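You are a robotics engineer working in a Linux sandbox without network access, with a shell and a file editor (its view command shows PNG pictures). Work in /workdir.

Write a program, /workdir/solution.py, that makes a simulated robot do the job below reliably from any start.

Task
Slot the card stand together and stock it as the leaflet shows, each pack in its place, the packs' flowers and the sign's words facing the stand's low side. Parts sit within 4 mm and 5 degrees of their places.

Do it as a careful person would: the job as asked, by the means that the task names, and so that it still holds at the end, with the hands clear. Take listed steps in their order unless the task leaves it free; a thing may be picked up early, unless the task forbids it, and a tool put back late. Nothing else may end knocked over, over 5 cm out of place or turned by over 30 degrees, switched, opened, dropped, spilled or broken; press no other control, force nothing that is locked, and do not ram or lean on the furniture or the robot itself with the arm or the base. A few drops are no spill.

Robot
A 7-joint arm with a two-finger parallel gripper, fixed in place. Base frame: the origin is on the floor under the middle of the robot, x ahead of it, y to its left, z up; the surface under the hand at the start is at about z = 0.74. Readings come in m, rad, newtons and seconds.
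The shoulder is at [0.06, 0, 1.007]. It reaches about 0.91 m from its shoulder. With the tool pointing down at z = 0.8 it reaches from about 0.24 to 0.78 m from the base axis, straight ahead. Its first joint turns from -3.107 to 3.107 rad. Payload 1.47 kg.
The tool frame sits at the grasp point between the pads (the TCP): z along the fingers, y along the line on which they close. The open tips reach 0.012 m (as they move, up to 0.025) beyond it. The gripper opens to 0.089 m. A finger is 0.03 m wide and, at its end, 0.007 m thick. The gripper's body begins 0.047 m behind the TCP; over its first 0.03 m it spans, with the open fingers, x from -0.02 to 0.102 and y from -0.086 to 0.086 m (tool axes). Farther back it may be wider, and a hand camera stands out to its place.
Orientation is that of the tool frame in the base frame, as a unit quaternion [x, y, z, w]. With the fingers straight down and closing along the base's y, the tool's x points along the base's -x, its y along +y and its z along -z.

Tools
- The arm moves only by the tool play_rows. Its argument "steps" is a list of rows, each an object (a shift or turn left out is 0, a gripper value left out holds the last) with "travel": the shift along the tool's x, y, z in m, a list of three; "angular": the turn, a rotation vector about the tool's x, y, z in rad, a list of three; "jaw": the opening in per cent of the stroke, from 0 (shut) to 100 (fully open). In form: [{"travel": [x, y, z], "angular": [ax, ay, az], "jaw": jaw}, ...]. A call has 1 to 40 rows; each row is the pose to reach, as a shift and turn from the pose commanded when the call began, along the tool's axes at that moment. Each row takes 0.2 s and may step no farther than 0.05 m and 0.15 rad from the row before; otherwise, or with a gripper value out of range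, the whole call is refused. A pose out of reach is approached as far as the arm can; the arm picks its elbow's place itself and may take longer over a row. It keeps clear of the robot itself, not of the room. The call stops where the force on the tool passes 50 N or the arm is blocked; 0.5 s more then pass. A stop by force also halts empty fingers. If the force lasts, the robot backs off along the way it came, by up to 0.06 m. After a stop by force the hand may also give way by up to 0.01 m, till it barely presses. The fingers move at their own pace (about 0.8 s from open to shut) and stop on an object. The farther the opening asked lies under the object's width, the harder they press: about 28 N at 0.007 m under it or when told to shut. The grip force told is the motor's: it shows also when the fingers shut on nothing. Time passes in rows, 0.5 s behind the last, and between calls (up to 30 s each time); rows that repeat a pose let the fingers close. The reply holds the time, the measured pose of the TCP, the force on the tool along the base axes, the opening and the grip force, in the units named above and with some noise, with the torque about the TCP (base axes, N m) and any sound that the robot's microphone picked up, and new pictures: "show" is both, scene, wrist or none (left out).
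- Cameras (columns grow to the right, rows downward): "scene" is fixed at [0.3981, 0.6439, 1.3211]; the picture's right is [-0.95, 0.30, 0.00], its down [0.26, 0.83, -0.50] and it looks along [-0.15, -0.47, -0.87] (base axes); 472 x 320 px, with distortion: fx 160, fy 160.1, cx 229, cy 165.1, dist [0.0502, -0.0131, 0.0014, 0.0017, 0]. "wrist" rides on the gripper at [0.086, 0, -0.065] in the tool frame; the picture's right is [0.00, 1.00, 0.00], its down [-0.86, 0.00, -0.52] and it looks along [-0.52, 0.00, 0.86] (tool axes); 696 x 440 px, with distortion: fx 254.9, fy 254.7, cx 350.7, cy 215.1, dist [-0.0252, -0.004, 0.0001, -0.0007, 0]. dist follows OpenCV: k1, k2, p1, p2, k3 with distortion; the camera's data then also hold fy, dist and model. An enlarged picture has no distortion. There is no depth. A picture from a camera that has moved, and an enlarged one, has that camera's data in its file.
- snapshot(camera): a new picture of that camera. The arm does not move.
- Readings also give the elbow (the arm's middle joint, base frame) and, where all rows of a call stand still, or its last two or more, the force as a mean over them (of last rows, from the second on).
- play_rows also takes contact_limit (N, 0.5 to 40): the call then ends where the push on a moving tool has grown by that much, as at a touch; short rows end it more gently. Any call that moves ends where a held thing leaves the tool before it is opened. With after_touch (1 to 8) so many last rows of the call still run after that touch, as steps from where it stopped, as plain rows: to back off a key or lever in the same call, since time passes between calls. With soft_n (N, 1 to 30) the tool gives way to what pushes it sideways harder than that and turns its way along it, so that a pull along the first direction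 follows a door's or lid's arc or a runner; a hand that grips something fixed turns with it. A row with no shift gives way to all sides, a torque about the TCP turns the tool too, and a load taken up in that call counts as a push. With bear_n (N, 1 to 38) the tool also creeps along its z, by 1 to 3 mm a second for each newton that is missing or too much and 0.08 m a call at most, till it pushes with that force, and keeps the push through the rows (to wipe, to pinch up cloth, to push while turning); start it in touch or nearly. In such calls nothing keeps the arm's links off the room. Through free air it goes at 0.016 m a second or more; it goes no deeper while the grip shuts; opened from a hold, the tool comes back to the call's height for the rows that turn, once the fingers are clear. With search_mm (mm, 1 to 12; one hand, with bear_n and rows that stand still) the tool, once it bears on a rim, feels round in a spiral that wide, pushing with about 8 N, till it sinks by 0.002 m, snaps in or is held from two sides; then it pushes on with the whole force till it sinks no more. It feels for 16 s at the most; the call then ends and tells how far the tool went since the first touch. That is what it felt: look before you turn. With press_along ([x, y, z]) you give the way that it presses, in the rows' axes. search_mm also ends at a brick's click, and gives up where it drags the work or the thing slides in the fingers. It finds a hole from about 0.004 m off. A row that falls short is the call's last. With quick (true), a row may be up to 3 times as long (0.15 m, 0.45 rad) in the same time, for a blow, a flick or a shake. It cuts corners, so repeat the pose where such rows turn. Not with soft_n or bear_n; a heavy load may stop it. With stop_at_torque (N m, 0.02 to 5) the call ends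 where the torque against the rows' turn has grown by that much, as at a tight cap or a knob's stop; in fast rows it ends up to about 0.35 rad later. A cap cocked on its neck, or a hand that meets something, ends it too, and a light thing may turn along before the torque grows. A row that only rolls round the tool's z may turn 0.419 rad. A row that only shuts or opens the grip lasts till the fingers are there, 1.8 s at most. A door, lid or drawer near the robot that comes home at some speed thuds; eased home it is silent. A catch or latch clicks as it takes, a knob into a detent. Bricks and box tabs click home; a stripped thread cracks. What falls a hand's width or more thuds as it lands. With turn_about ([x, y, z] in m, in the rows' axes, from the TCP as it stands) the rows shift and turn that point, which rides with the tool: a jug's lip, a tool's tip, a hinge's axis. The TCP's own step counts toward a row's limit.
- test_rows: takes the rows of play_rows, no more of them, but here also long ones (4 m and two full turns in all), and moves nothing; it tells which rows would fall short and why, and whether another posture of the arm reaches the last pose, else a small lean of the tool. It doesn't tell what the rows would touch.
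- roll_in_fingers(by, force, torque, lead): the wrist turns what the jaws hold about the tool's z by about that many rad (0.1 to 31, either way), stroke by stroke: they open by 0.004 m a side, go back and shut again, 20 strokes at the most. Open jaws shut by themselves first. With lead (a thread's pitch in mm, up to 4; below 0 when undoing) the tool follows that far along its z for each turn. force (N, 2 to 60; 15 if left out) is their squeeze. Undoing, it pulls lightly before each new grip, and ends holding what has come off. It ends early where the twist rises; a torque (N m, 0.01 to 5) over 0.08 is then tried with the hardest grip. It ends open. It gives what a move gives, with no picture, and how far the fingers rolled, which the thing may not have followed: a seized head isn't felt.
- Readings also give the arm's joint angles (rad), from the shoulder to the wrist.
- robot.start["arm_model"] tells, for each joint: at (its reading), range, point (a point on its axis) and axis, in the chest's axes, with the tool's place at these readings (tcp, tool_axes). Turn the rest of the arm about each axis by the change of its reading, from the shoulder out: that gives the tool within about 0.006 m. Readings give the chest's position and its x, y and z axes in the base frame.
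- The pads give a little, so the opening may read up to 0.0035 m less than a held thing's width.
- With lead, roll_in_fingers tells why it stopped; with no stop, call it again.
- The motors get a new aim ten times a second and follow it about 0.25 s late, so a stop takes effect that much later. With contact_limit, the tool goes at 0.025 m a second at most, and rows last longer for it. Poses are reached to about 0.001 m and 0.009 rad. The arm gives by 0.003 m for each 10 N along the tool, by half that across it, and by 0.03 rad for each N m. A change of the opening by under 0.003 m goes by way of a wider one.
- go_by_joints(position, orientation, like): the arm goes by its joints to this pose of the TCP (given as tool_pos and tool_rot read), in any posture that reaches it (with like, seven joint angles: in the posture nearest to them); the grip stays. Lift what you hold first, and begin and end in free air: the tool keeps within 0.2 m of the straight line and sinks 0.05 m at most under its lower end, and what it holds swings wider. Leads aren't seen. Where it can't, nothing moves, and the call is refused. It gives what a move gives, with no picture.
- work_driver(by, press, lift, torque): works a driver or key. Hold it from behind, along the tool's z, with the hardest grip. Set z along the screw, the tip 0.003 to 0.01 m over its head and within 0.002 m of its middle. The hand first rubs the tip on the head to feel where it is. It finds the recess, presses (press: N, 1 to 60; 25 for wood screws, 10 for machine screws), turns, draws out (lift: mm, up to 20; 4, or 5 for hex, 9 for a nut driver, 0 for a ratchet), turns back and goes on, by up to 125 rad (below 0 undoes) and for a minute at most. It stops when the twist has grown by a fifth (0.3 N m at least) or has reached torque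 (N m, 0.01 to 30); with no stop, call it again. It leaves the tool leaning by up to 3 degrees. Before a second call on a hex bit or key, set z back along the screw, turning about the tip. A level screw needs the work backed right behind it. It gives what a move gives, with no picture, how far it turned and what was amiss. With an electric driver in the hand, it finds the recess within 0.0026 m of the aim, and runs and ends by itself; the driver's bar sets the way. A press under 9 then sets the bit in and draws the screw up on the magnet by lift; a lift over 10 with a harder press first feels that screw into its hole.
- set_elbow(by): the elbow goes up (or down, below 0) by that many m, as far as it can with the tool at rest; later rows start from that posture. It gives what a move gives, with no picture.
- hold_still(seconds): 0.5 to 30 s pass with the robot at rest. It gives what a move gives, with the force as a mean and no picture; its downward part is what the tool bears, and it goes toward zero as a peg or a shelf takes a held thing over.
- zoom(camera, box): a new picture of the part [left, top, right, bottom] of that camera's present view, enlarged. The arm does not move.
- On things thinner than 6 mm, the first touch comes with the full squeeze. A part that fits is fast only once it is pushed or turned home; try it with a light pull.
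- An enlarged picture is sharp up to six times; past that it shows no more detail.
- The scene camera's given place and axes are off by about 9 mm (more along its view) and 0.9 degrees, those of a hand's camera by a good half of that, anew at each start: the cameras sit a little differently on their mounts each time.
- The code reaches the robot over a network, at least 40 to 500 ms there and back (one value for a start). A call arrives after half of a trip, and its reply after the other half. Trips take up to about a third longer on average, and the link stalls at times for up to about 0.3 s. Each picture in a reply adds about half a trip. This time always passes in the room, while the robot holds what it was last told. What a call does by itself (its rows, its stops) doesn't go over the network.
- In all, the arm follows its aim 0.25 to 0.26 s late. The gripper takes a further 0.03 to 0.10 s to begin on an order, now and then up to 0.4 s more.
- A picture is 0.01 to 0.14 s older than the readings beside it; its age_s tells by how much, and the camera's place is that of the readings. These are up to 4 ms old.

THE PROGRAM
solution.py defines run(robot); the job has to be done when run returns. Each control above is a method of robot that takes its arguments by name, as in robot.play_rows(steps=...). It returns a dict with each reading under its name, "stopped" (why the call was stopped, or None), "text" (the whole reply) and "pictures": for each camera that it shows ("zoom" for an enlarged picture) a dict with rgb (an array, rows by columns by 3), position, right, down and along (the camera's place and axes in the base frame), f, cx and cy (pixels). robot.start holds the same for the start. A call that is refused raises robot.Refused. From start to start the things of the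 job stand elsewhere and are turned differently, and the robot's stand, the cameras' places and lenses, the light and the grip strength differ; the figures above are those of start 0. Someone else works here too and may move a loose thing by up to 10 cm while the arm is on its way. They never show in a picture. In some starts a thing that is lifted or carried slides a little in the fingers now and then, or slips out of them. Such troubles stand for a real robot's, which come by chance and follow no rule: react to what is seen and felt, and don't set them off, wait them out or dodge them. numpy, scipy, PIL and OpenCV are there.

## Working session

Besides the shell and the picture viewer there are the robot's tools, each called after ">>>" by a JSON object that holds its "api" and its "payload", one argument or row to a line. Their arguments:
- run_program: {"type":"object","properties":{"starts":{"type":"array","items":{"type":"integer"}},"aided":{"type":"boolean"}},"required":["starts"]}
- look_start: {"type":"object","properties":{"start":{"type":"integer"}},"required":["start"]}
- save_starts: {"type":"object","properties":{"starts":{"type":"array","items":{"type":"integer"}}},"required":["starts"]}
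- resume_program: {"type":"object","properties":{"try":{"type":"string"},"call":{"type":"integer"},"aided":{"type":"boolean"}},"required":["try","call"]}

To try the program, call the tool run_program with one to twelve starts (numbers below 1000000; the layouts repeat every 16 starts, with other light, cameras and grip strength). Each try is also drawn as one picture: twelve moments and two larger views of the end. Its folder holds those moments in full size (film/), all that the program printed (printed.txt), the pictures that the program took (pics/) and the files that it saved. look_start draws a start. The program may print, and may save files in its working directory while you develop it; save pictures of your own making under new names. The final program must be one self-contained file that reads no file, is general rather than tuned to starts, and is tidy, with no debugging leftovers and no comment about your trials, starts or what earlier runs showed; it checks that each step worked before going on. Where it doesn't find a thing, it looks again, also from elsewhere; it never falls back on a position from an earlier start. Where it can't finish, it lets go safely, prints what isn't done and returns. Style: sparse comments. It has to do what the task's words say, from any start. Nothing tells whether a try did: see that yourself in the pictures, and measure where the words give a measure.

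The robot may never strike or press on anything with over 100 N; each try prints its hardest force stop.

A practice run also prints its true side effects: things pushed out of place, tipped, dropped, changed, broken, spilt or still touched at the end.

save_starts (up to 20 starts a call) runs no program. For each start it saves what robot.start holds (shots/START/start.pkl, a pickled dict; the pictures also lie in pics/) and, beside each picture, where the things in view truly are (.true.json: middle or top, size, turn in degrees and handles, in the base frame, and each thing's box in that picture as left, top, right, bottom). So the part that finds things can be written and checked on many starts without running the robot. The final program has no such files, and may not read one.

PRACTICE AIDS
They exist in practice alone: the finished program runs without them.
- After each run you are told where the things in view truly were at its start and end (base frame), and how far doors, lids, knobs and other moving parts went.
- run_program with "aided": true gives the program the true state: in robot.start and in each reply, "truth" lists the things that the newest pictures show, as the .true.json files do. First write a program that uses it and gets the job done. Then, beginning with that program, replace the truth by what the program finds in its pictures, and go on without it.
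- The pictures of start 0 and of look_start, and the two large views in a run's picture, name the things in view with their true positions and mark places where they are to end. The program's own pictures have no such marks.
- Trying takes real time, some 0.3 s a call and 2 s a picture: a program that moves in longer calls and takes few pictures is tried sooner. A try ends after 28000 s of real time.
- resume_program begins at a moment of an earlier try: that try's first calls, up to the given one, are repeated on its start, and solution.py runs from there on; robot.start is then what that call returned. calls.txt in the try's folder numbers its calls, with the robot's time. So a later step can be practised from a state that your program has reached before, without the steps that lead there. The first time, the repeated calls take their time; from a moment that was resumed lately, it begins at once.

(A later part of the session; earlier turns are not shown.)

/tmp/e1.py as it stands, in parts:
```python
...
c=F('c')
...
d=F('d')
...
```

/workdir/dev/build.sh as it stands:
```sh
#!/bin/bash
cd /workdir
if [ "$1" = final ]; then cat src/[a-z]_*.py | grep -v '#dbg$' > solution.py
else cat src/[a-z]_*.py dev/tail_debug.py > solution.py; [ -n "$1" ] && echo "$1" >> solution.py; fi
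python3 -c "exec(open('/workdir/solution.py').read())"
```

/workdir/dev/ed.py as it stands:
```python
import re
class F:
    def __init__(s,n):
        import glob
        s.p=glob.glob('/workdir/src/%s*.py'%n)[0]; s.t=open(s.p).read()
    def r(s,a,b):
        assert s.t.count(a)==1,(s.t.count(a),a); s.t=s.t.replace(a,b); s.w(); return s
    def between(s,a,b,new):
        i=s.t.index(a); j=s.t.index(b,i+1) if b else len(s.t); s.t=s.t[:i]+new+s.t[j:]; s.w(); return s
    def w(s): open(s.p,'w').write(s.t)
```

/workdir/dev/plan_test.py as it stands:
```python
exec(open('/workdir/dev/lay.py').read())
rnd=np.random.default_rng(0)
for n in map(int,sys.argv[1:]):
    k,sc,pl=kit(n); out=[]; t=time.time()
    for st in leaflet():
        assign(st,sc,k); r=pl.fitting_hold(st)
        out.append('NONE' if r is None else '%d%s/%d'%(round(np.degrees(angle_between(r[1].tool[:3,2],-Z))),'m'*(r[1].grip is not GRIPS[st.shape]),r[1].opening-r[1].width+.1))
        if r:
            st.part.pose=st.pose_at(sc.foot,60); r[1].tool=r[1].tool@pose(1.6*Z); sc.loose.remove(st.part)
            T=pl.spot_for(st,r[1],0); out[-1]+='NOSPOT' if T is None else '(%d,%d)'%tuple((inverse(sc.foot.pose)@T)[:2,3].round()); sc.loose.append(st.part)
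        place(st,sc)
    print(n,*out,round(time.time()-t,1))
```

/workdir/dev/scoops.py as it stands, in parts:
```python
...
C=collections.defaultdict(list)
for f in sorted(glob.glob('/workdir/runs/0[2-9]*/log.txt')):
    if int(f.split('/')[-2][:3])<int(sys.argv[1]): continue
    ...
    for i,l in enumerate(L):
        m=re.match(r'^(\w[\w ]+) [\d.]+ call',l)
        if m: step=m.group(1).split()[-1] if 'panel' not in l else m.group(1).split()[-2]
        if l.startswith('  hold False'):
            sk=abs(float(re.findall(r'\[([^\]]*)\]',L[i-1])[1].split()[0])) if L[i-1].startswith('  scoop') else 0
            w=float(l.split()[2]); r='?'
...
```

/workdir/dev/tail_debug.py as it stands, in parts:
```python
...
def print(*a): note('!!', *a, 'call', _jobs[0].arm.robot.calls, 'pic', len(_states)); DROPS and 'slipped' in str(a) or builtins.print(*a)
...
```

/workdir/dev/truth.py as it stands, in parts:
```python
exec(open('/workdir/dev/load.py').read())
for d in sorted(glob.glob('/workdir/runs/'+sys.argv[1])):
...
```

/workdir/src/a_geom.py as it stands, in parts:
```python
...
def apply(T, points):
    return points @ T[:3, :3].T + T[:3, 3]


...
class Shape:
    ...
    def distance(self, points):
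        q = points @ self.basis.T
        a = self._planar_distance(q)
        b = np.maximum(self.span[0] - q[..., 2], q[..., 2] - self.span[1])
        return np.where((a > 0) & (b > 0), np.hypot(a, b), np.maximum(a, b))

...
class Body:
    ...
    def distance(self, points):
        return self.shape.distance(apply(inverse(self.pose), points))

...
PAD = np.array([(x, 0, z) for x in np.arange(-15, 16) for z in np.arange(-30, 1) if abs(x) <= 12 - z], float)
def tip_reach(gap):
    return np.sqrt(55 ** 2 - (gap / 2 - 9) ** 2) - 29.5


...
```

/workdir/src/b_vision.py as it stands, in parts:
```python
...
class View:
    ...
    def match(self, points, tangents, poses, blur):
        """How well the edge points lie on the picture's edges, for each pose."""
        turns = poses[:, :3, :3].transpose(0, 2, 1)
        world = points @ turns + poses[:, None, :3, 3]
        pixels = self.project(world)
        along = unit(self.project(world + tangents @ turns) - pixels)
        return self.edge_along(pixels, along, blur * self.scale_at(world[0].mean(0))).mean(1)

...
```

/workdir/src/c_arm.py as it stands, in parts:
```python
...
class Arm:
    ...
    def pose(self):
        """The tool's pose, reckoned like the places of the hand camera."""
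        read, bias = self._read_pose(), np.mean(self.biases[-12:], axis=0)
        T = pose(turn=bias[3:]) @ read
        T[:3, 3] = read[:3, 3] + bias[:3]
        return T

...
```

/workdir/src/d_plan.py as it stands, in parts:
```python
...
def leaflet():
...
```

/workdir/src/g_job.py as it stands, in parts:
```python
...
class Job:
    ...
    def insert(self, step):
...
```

>>> {"api": "resume_program", "payload": {
  "try": "035_start431",
  "call": 505,
  "aided": true
}}

```text
start 431: the program ran to its end; ended at 1073 s after 3 calls; force stops 0; side effects: card stand panel0 is still touched; picture: runs/041_start431/film.png
truly, at the start (base frame, m): stepped side middle [0.535, 0.349, 0.819], turned 45.0 degrees; stepped side middle [0.568, 0.316, 0.819], turned -135.0 degrees; low panel middle [0.191, 0.615, 0.782], turned -45.0 degrees; tall panel middle [0.217, 0.641, 0.797], turned -45.0 degrees; tall panel middle [0.243, 0.668, 0.797], turned -45.0 degrees; tall panel middle [0.269, 0.694, 0.797], turned -45.0 degrees; stand shelf middle [0.153, 0.578, 0.761], turned -44.0 degrees; divider middle [0.393, 0.209, 0.782], turned 45.0 degrees; stand shelf middle [0.121, 0.545, 0.761], turned -47.0 degrees; divider middle [0.425, 0.177, 0.782], turned 45.0 degrees; stand shelf middle [0.088, 0.513, 0.761], turned -44.0 degrees; divider middle [0.457, 0.146, 0.782], turned 45.0 degrees; pink card pack middle [0.685, 0.194, 0.804], turned -45.0 degrees; green card pack middle [0.657, 0.301, 0.804], turned -45.0 degrees; yellow card pack middle [0.646, 0.156, 0.804], turned -45.0 degrees; blue card pack middle [0.724, 0.233, 0.804], turned -45.0 degrees
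truly, at the end (base frame, m): stepped side middle [0.32, 0.467, 0.82], turned 45.0 degrees; stepped side middle [0.439, 0.349, 0.82], turned 45.0 degrees; low panel middle [0.184, 0.604, 1.089], turned -30.0 degrees; tall panel middle [0.371, 0.399, 0.816], turned -45.0 degrees; tall panel middle [0.389, 0.417, 0.846], turned -45.0 degrees; tall panel middle [0.407, 0.436, 0.876], turned -45.0 degrees; stand shelf middle [0.398, 0.426, 0.859], turned -45.0 degrees; divider middle [0.393, 0.209, 0.782], turned 45.0 degrees; stand shelf middle [0.38, 0.408, 0.829], turned -45.0 degrees; divider middle [0.425, 0.177, 0.782], turned 45.0 degrees; stand shelf middle [0.361, 0.389, 0.799], turned -45.0 degrees; divider middle [0.457, 0.146, 0.782], turned 45.0 degrees; pink card pack middle [0.685, 0.194, 0.804], turned -45.0 degrees; green card pack middle [0.657, 0.301, 0.804], turned -45.0 degrees; yellow card pack middle [0.646, 0.156, 0.804], turned -45.0 degrees; blue card pack middle [0.724, 0.233, 0.804], turned -45.0 degrees
True [[0.1899, 0.5405, 1.0261], [0.098, -0.201, 1.443, 2.417, 0.93, -0.284, -2.58], 0.0611, None] []
True [[0.1886, 0.5394, 1.1644], [0.353, -0.515, 0.946, 2.251, 0.611, 0.236, -2.26], 0.0611, None] []
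True [[0.1972, 0.5791, 1.154], [1.356, -0.105, 0.072, 1.977, -0.806, 0.59, -1.539], 0.0611, None] []
```

```bash
cd /workdir && cat > /tmp/f4.py <<'E'
exec(open('/workdir/dev/load.py').read())
import re
for f in sorted(glob.glob('/workdir/runs/0[2-9]*/log.txt')):
    if int(f.split('/')[-2][:3])<21: continue
    L=open(f).read().split('\n'); step=''
    for i,l in enumerate(L):
        m=re.match(r'^(\w[\w ]+) [\d.]+ call',l)
        if m: step=[s for s in leaflet() if s.name==m.group(1)][0]
        if l.startswith('  hold False') and L[i-1].startswith('  scoop'):
            V=lambda s:[np.array(x.split(),float) for x in re.findall(r'\[([^\]]*)\]',s)]
            sk=V(L[i-1])[1][0]; t,r=V(l); T=pose(t,np.radians(r)); w=float(l.split()[2])
            inside=step.shape.distance(apply(T,PAD+tip_reach(w)*Z))<0
            res='?'
            for k in L[i+1:i+14]:
                if k.startswith('  set'): res='+'; break
                if k.startswith('!!'): res='c' if 'close' in k else 's' if 'slipped' in k else 'o'; break
            g=[k for k in L[i+1:i+4] if k.startswith('  gap')]
            print(f.split('/')[-2][1:].replace('_start',':'),step.shape.name[:4],abs(round(sk)),'op',l.split()[3],'area',inside.sum(),'deep',-PAD[inside,2].min(),'lean',l.split()[-1],res,g and ' '.join(g[0].split(']')[:2])[5:])
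E
python3 /tmp/f4.py | tr -s ' '
```

```text
22:67 tall 30 op 25 area 205 deep 6.0 lean 9 + 5.8 4 [-0.6, 0.6, 1.0 [0.06 0.07 0.17
22:67 tall 40 op 29 area 445 deep 18.0 lean 50 s 10.6 4 [-2.2, -1.2, 2.5 [-0.41 0.3 -2.45
22:67 tall 40 op 29 area 434 deep 17.0 lean 50 + 13.9 4 [-2.6, -3.5, 4.4 [ 1.36 0.9 -1.44
22:68 tall 40 op 29 area 308 deep 13.0 lean 48 + 10.4 4 [-0.8, 0.4, 0.5 [ 0.46 -0.18 -0.43
22:70 low 30 op 19 area 384 deep 18.0 lean 57 + 11.1 4 [-2.1, -0.1, 4.4 [ 0.07 0.93 -0.94
22:76 low 40 op 29 area 183 deep 10.0 lean 50 + 9.5 4 [0.6, -0.5, 1.4 [ 1.99 -0.74 -0.58
23:81 side 40 op 31 area 247 deep 15.0 lean 50 + 15.0 6 [-1.4, -1.0, 4.1 [ 0.44 2.62 -1.15
23:83 side 40 op 31 area 208 deep 8.0 lean 50 s 8.2 6 [-0.3, 1.4, 3.8 [ 2.5 3.27 -1.49
23:83 side 40 op 31 area 190 deep 8.0 lean 50 c 0.0 6 [0.8, 0.0, 0.0 [-0.72 -0.08 -0.67
23:83 sign 30 op 19 area 206 deep 14.0 lean 57 + 10.4 4 [0.6, -0.2, 2.5 [ 0.8 -0.24 -0.22
23:84 side 40 op 31 area 332 deep 22.0 lean 50 + 12.6 6 [0.4, -0.7, 11.0 [ 1.69 5.58 -3.4 
23:86 tall 40 op 29 area 422 deep 13.0 lean 50 + 11.2 4 [-0.5, -1.0, 4.3 [ 0.98 2.96 -1.83
23:90 side 40 op 31 area 321 deep 21.0 lean 25 c 30.6 6 [0.3, 0.4, -0.5 [-10.43 0.62 -23.54
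23:90 side 40 op 25 area 139 deep 11.0 lean 24 c 25.2 6 [1.0, 0.1, 0.6 [-12.24 0.21 -27.72
23:90 side 40 op 25 area 139 deep 11.0 lean 24 c 25.2 6 [-0.4, -0.8, -0.1 [-2.85 -0.69 -6.05
23:90 tall 30 op 25 area 301 deep 14.0 lean 57 + 10.0 4 [-1.1, 0.3, 2.1 [-0.11 -0.21 0.02
23:90 tall 40 op 29 area 422 deep 13.0 lean 50 + 12.4 4 [1.1, 0.9, 2.3 [ 0.27 -0.53 -0.72
23:92 tall 40 op 29 area 419 deep 13.0 lean 52 c 28.8 4 [0.1, -0.3, 1.5 [-14.86 1.47 -27.13
23:92 tall 40 op 29 area 419 deep 13.0 lean 53 c 29.3 4 [0.3, -0.6, 0.6 [ 9.65 -0.48 -17. 
23:92 tall 40 op 29 area 416 deep 13.0 lean 52 c 29.3 4 [0.3, -0.2, 0.6 [ -6.25 0.65 -14.58
23:92 tall 40 op 29 area 416 deep 13.0 lean 51 c 29.7 4 [-1.2, -0.2, 1.5 [ 7.13 -0.05 -13.02
23:92 tall 40 op 29 area 346 deep 15.0 lean 55 c 29.6 4 [0.8, -0.2, -0.1 [ -5.62 0.92 -11.49
23:92 tall 40 op 29 area 348 deep 15.0 lean 54 c 29.6 4 [1.0, 0.1, 0.9 [ 2.49 -0.16 -4.03
23:92 tall 30 op 25 area 349 deep 15.0 lean 62 + 8.3 4 [0.1, -1.3, 13.8 [-1.52 6.47 -2.45
23:92 tall 40 op 29 area 424 deep 17.0 lean 35 c 29.1 4 [-2.2, 0.5, 1.4 [-0.19 -1.66 -6.39
23:92 tall 40 op 29 area 402 deep 16.0 lean 40 c 28.8 4 [-2.2, 0.8, 2.3 [ 1.82 -1.99 -19.23
23:92 tall 40 op 29 area 441 deep 16.0 lean 40 c 29.2 4 [-0.9, 1.3, 2.0 [ 1.82 -1.37 -10.24
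23:92 tall 40 op 29 area 422 deep 13.0 lean 42 c 29.0 4 [-0.5, 0.9, 1.2 [ 4.54 -1.11 -27.74
23:92 tall 40 op 29 area 441 deep 18.0 lean 41 c 28.3 4 [-0.3, -0.3, 1.0 [ -2.3 0.33 -24.25
23:92 tall 40 op 29 area 204 deep 6.0 lean 43 c 28.8 4 [-1.7, -0.7, 1.5 [ -4.13 0.45 -20. 
35:420 tall 40 op 23 area 148 deep 11.0 lean 52 s 9.5 4 [0.0, 0.2, 2.7 [ 0.33 -2.14 -0.53
35:420 tall 40 op 29 area 202 deep 10.0 lean 50 + 9.4 4 [0.2, -0.3, 1.6 [-1.02 0.62 -0.12
35:422 side 40 op 25 area 169 deep 11.0 lean 51 + 8.7 6 [-0.2, -0.3, 1.2 [ 0.55 0.7 -0.18
35:428 tall 40 op 29 area 434 deep 17.0 lean 50 + 14.0 4 [0.7, -0.7, 2.2 [-0.44 -0.83 -1.21
35:431 low 40 op 23 area 186 deep 7.0 lean 53 c 0.0 4 [-0.9, -0.2, 0.1 [ 0.76 -0.67 -0.73
35:431 low 40 op 23 area 169 deep 6.0 lean 53 c 0.3 4 [0.8, -0.3, 0.1 [ 0.23 -0.3 0.54
35:431 low 40 op 23 area 160 deep 12.0 lean 53 c 0.0 4 [0.2, 0.3, 0.0 [ 1.29 0.17 -0.85
```

```bash
cd /workdir && python3 - <<'E'
import sys; sys.path.insert(0,'dev')
from ed import F
f=F('f')
f.r("        askew = square @ pose(turn=skew * X)\n","        askew = square @ pose(turn=skew * X) @ pose(4 * skew * Y)\n").r("(120 if skew else 14)","(170 if skew else 14)")
E
sed -n '96,302p' src/e_scene.py
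```

```text
    def share_seen(self, body, eye):
        return in_sight(body.points, eye, self.bodies).mean()

    # ---- the kit as it is laid out

    def find_board(self, views):
        self.racks = [Body(shape, self.board.pose) for shape in RACKS]
        if not any(self.follow([self.board] + self.racks, views, far=far) for far in (False, True)):
            raise Setback('the work board was not found')
        self.back_edge = self.board.pose @ pose((BOARD.high[0] + 4) * X)

    def rack_top(self, shape):
        return self.level + RACKED[shape][1]

    def refit(self, body, views):
        return fit(body, views, self.bodies, (2, 2, 2, 0.02, 0.02, 0.03), self.rack_top(body.shape))

    def locate_near(self, shape, T, views):
        body, turn = Body(shape, T), 3 / norm(shape.size[:2] / 2)
        others = [b for b in self.things if norm(b.middle - body.middle) > 1]
        search(body, views, others, (2, 2, 2, 0.01, 0.01, turn), self.rack_top(shape), count=300)
        fit(body, views, others, (2, 2, 2, 0.02, 0.02, 0.03), self.rack_top(shape))
        return body

    def find_racked(self, shape, count, edges, views):
        found = []
        for T in edges.candidates(shape, pose(RACKED[shape][0] * Z), 13, 80):
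            if len(found) < count + 10 and all(gap_between(Body(shape, T), b) > 1 for b in self.things):
                found.append(self.locate_near(shape, T, views))
        for _ in range(count):
            best = max(found, key=lambda b: b.support, default=None)
            if best is None or best.support < 0.68:
                return
            self.loose.append(best)
            found = [b for b in found if gap_between(b, best) > 1]
            for body in found:
                if norm(body.middle - best.middle) < 120:
                    self.refit(body, views)

    # ---- colours and print

    def mat_tint(self, views):
        tints = tint_of(np.vstack([colours_on(self.board, MAT_POINTS, Z, view, self.bodies) for view in views]))
        return complex(np.median(tints.real), np.median(tints.imag)) if len(tints) > 20 else None

    def balance_white(self, views):
        self.cast = (self.mat_tint(views) or MAT_TINT) - MAT_TINT

    def share_printed(self, body, views, side, ys, zs):
        """The share of these points of a pack's face that differ from its plain rim, if they are seen."""
        differs = []
        for view in views:
            rim, colours = (colours_on(body, face_points(9 * side, *grid), side * X, view, self.bodies)
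                            for grid in (((-32, 32), range(70, 101, 5)), (ys, zs)))
            if (rim.min(1) < 225).sum() > 2:
                card = np.median(rim, 0)
                differs += list(abs(tint_of(colours) - tint_of(card)) > 0.45 * abs(tint_of(card) - self.cast)
                                if side < 0 else colours.sum(1) < 0.8 * card.sum())
        return np.mean(differs) if len(differs) > 10 else None

    def lettering(self, sign, views):
        """How much the brightness flickers along the line of words, if that is seen."""
        rows = [colours_on(sign, face_points(-2, range(-54, 55, 3), [29]), -X, view, self.bodies) for view in views]
        return max((abs(np.diff(np.log(row.sum(1) + 20))).mean() for row in rows if len(row) > 10), default=None)

    def print_agrees(self, body, views):
        """From 0 to over 1: how well the print lies where the model has it, facing -x."""
        if body.shape is SIGN:
            words = self.lettering(body, views)
            return 0.45 if words is None else min(words / 0.3, 2)
        flower = self.share_printed(body, views, -1, range(-20, 21, 4), (85, 90))
        small_print = self.share_printed(body, views, 1, (-25, -23, -21, 21, 23, 25), range(56, 61))
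        return (0.45 if flower is None else flower) + min(small_print or 0, 0.25)

    def orient(self, body, views, flips):
        """Turns the model over so that it faces as the thing does."""
        first, ranked = replace(body), []
        for flip in flips:
            body.pose = first.flipped(flip).pose
            merit = fit(body, views, self.bodies, (1, 1, 1, 0.01, 0.01, 0.01), pivot=body.shape.middle)
            if body.shape in (PACK, SIGN):
                merit += 0.3 * self.print_agrees(body, views)
            ranked.append((merit + 0.004 * (body.pose[2, 2] + (not ranked)), body.pose, body.support))
        note('orient', body.shape.name, [round(r[0], 3) for r in ranked])  #dbg
        _, body.pose, body.support = max(ranked, key=lambda entry: entry[0])

    def hue_of(self, pack, views):
        rim = np.arange(70, 101, 5)
        patches = [(face_points(0, range(-25, 26, 5), [105]), Z)]
        for side in (1, -1):
            patches += [(face_points(9 * side, (-32, 32), rim), side * X),
                        (face_points(0, [37 * side], rim), side * Y)]
        return np.angle(sum((tint_of(colours_on(pack, *patch, view, self.bodies, 249)) - self.cast).sum()
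                            for patch in patches for view in views))

    def name_packs(self, views):
        packs = [b for b in self.loose if b.shape is PACK and not b.colour]
        names = [name for name in HUES if name not in [b.colour for b in self.things]]
        hues = [self.hue_of(pack, views) for pack in packs]
        note('hues', np.degrees(hues))  #dbg
        misses = wrap(np.subtract.outer(hues, np.radians([HUES[name] for name in names]))) ** 2
        for i, j in zip(*linear_sum_assignment(misses)):
            packs[i].colour = names[j]

    # ---- things that have moved

    def follow(self, bodies, views, held=(), far=False):
        """Moves bodies that belong together to where the views show them; tells whether they do."""
        lead, before = bodies[0], bodies[0].pose
        others = [b for b in self.bodies if b is not lead] + list(held)
        spread = np.array((2, 2, 0.3, 0.001, 0.001, 2.5 / lead.shape.radius))

        def adjust(method, riders, *arguments, **options):
            group = replace(lead, riders=tuple(riders))
            method(group, views, *arguments, self.level + 3, **options)
            carry(bodies, pose(group.pose[:3, 3], yaw_of(group.pose) * Z) @ inverse(lead.pose))
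            return group.support

        racks = [body for body in bodies if body in self.racks]
        if far:
            adjust(search, bodies[1:], bodies[1:], (4, 4, 0.1, 0, 0, 0.02), count=2000, seeds=FAR_SHIFTS)
        expected = lead.pose
        adjust(search, racks, others, spread, count=300)
        support = adjust(fit, racks, others, spread, prior=expected)
        if support < 0.8:
            nearby = lead.pose
            adjust(search, racks, others, spread * (4, 4, 1, 1, 1, 4), count=1200)
            farther = adjust(fit, racks, others, spread)
            if farther > max(support + 0.15, 0.8):
                support = farther
            else:
                carry(bodies, nearby @ inverse(lead.pose))
        note(' ', lead.shape.name, round(support, 2), show(inverse(before) @ lead.pose))  #dbg
        seen = support > (SURE if far else LIKELY)
        if not seen:
            carry(bodies, before @ inverse(lead.pose))
        return seen

    def relocate(self, views, held=()):
        """Finds the stand after a large shift, and the board if that went with it."""
        before, on_board = self.foot.pose, [self.board] + self.racks + self.loose
        if not self.follow(self.stand, views, held, far=True):
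            return False
        move = self.foot.pose @ inverse(before)
        carry(on_board, move)
        if not self.follow(on_board, views, held):
            carry(on_board, inverse(move))
        return True

    def measure(self, body, views, reach):
        """Fits the model where it is, unless the thing is clearly seen somewhere near."""
        others, middle = [b for b in self.bodies if b is not body], body.shape.middle
        arms = np.sqrt((body.shape.size ** 2).sum() - body.shape.size ** 2) / 2
        spread = reach * np.r_[1, 1, 1, 1 / arms]
        tilted, pushed = replace(body), replace(body)
        search(tilted, views, others, spread, pivot=middle)
        search(pushed, views, others, spread * np.repeat((2.5, 0.1), 3), pivot=middle)
        best = max((tilted, pushed), key=lambda guess: fit(guess, views, others, spread, pivot=middle))
        fit(body, views, others, (0.7, 0.7, 0.4, 0.01, 0.01, 0.01), pivot=middle)
        if best.support > body.support + 0.15 / len(views):
            body.pose, body.support = best.pose, best.support

    def settle(self, body):
        """Sets a model squarely on the mat if that is how the thing rests."""
        up = np.round(body.pose[2, :3])
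        square = pose(body.middle) @ turning(body.pose[:3, :3] @ unit(up), Z) @ pose(-body.middle) @ body.pose
        sink = apply(square, body.shape.corners)[:, 2].min() - self.level - MAT_TOP
        if norm(up) == 1 and abs(sink) < 2 and norm(apply(square, body.shape.corners) - body.corners).max() < 1.5:
            body.pose = shifted(square, -0.5 * sink * Z)

    def could_rest(self, body, slack):
        """Whether the body touches something and cuts through nothing."""
        gaps = [gap_between(body, other) for other in self.bodies + [self.board] if other is not body]
        return abs(min(body.corners[:, 2].min() - self.level - TABLE_TOP, *gaps)) < slack

    def unexplained(self, views, known, colour):
        """The views without the edges of the known bodies and, if the colour differs from it, the mat."""
        return [view.without(known, None if colour == 'blue' else self.mat_tint([view])) for view in views]

    def regions(self, place, reach):
        """Where to seek a lost part, as a height and a test: at the place, on the board, beside it, round the place."""
        def around(centre):
            return top, lambda points: norm((points - centre)[:, :2]) < reach

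        top = self.top - self.level + 110
        return [around(place), (top, lambda points: self.off_mat(points) < 15),
                (30, lambda points: abs(self.off_mat(points) - 100) < 100),
                *(around(place + 1.3 * reach * heading(k * np.pi / 3)) for k in range(6) if reach < 100)]

    def find_strays(self, shape, colour, place, views):
        """Likely poses of a part that may lie anyhow, region by region."""
        known = [replace(body) for body in self.things]
        for body in known:
            fit(body, views, known + self.racks, (1, 1, 0.5, 0.02, 0.02, 0.01), pivot=body.shape.middle)
        views = self.unexplained(views, known + self.racks + [self.board], colour)
        for top, within in self.regions(place, shape.radius + 30):
            lines = lines_in_space(views, self.level + np.arange(TABLE_TOP, top, 3), 2 * shape.radius, within)
            guesses = [guess for line in lines[:80]
                       for guess in poses_along(shape, line, views, self.level + TABLE_TOP - 3, 12)]
            guesses = distinct((Body(shape, T) for _, T in sorted(guesses, key=lambda guess: -guess[0])), 4)
            found = list(islice((body for body in guesses if self.could_rest(body, 7)), 30))
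            for body in found:
                self.measure(body, views, 2)
            found = [body for body in found if body.support > 0.5 and self.could_rest(body, 3)]
            found = list(distinct(sorted(found, key=lambda body: -body.support), 5))
            [note('  stray', round(b.support, 2), apply(inverse(self.foot.pose), b.middle), b.pose[2, :3]) for b in found[:4]]  #dbg
            yield found
```

```bash
cd /workdir && python3 - <<'E'
import sys; sys.path.insert(0,'dev')
from ed import F
g=F('g')
g.r('''MOST_MOVES, MOST_REPAIRS = 24, 10
''','''MOST_MOVES, MOST_REPAIRS = 24, 10
WORTH_RETRYING = Setback, ValueError, LookupError, ArithmeticError
''').r('''            except Setback as setback:
                print(f'{step.name}''','''            except WORTH_RETRYING as setback:
                print(f'{step.name}''').r('''            except Setback as setback:
                print(f'finding''','''            except WORTH_RETRYING as setback:
                print(f'finding''')
import cv2,glob,json,numpy as np
R=[]
for d in glob.glob('shots/2??'):
    im=cv2.imread(d+'/pics/000_wrist.png').astype(float); c=json.load(open(d+'/pics/000_wrist.json'))
    g=cv2.GaussianBlur(im.max(2),(0,0),1); m=(g<np.percentile(g[380:,100:600],25)+32).astype(np.uint8); m[:220]=0
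    m=cv2.morphologyEx(m,cv2.MORPH_OPEN,np.ones((7,7)))
    n,l,st,_=cv2.connectedComponentsWithStats(m); big=sorted(np.argsort(-st[1:,4])[:2]+1,key=lambda k:st[k,0])
    if len(big)<2: continue
    a,b=st[big[0]],st[big[1]]
    R.append((int(d[6:]),round((a[0]+a[2]+b[0])/2-c['cx']),round((a[1]+b[1])/2-c['cy']),round((b[0]-a[0]-a[2])/c['f']*255),round(c['f']),a[1]-b[1]))
R=np.array([r for r in R if abs(r[5])<12 and 150<r[3]<280 and r[2]>25]); print(len(R),R.mean(0).round(),R.std(0).round(1))
for k in (1,2,3,4): o=np.argsort(R[:,k]); print(k,R[o[:3],:5].tolist(),R[o[-3:],:5].tolist())
E
ls -d runs/*_start2?? | sed 's/.*start//' | sort -u | tr '\n' ' '
```

```text
94 [250.  -1.  57. 199. 255.  -0.] [28.7  6.8  7.6  9.9  0.   1.7]
1 [[263, -22, 63, 201, 255], [270, -17, 63, 213, 255], [280, -14, 68, 197, 255]] [[252, 12, 54, 186, 255], [276, 13, 55, 202, 255], [271, 15, 65, 209, 255]]
2 [[247, -2, 39, 198, 255], [201, -9, 41, 208, 255], [244, 8, 42, 156, 255]] [[227, 2, 71, 205, 255], [224, 7, 71, 204, 255], [265, 4, 72, 207, 255]]
3 [[244, 8, 42, 156, 255], [256, -4, 48, 182, 255], [214, 6, 56, 185, 255]] [[261, 6, 62, 217, 255], [208, -7, 52, 217, 255], [251, 4, 64, 219, 255]]
4 [[219, 6, 56, 198, 255], [256, -4, 48, 182, 255], [248, -6, 50, 188, 255]] [[240, -7, 52, 199, 255], [247, -2, 39, 198, 255], [241, 8, 57, 200, 255]]
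204 227 230 251 265 297 
```

```bash
cd /workdir && dev/build.sh "DROPS={'side':.15,'shelf':.08,'tall panel':.25,'low panel':.3,'divider':.1,'pack':.1,'sign':.25}; CAP=4300"; python3 dev/plan_test.py 200 | cut -c1-400
```

```text
200 0/14(3,140) 0/14(101,-42) 15/14(101,0) 15/14(101,0) 15/14(101,0) 25/14(50,280) 25/14(50,280) 25/14(50,280) 0/14(13,280) 8/14(-25,154) 8/14(-39,154) 8/14(-11,154) 0/14(-25,154) 0/14(-53,-182) 0/14(3,154) 15/14(-53,-182) 0/14(59,154) 0/14(-53,-182) 40/14(101,42) 2.0
```

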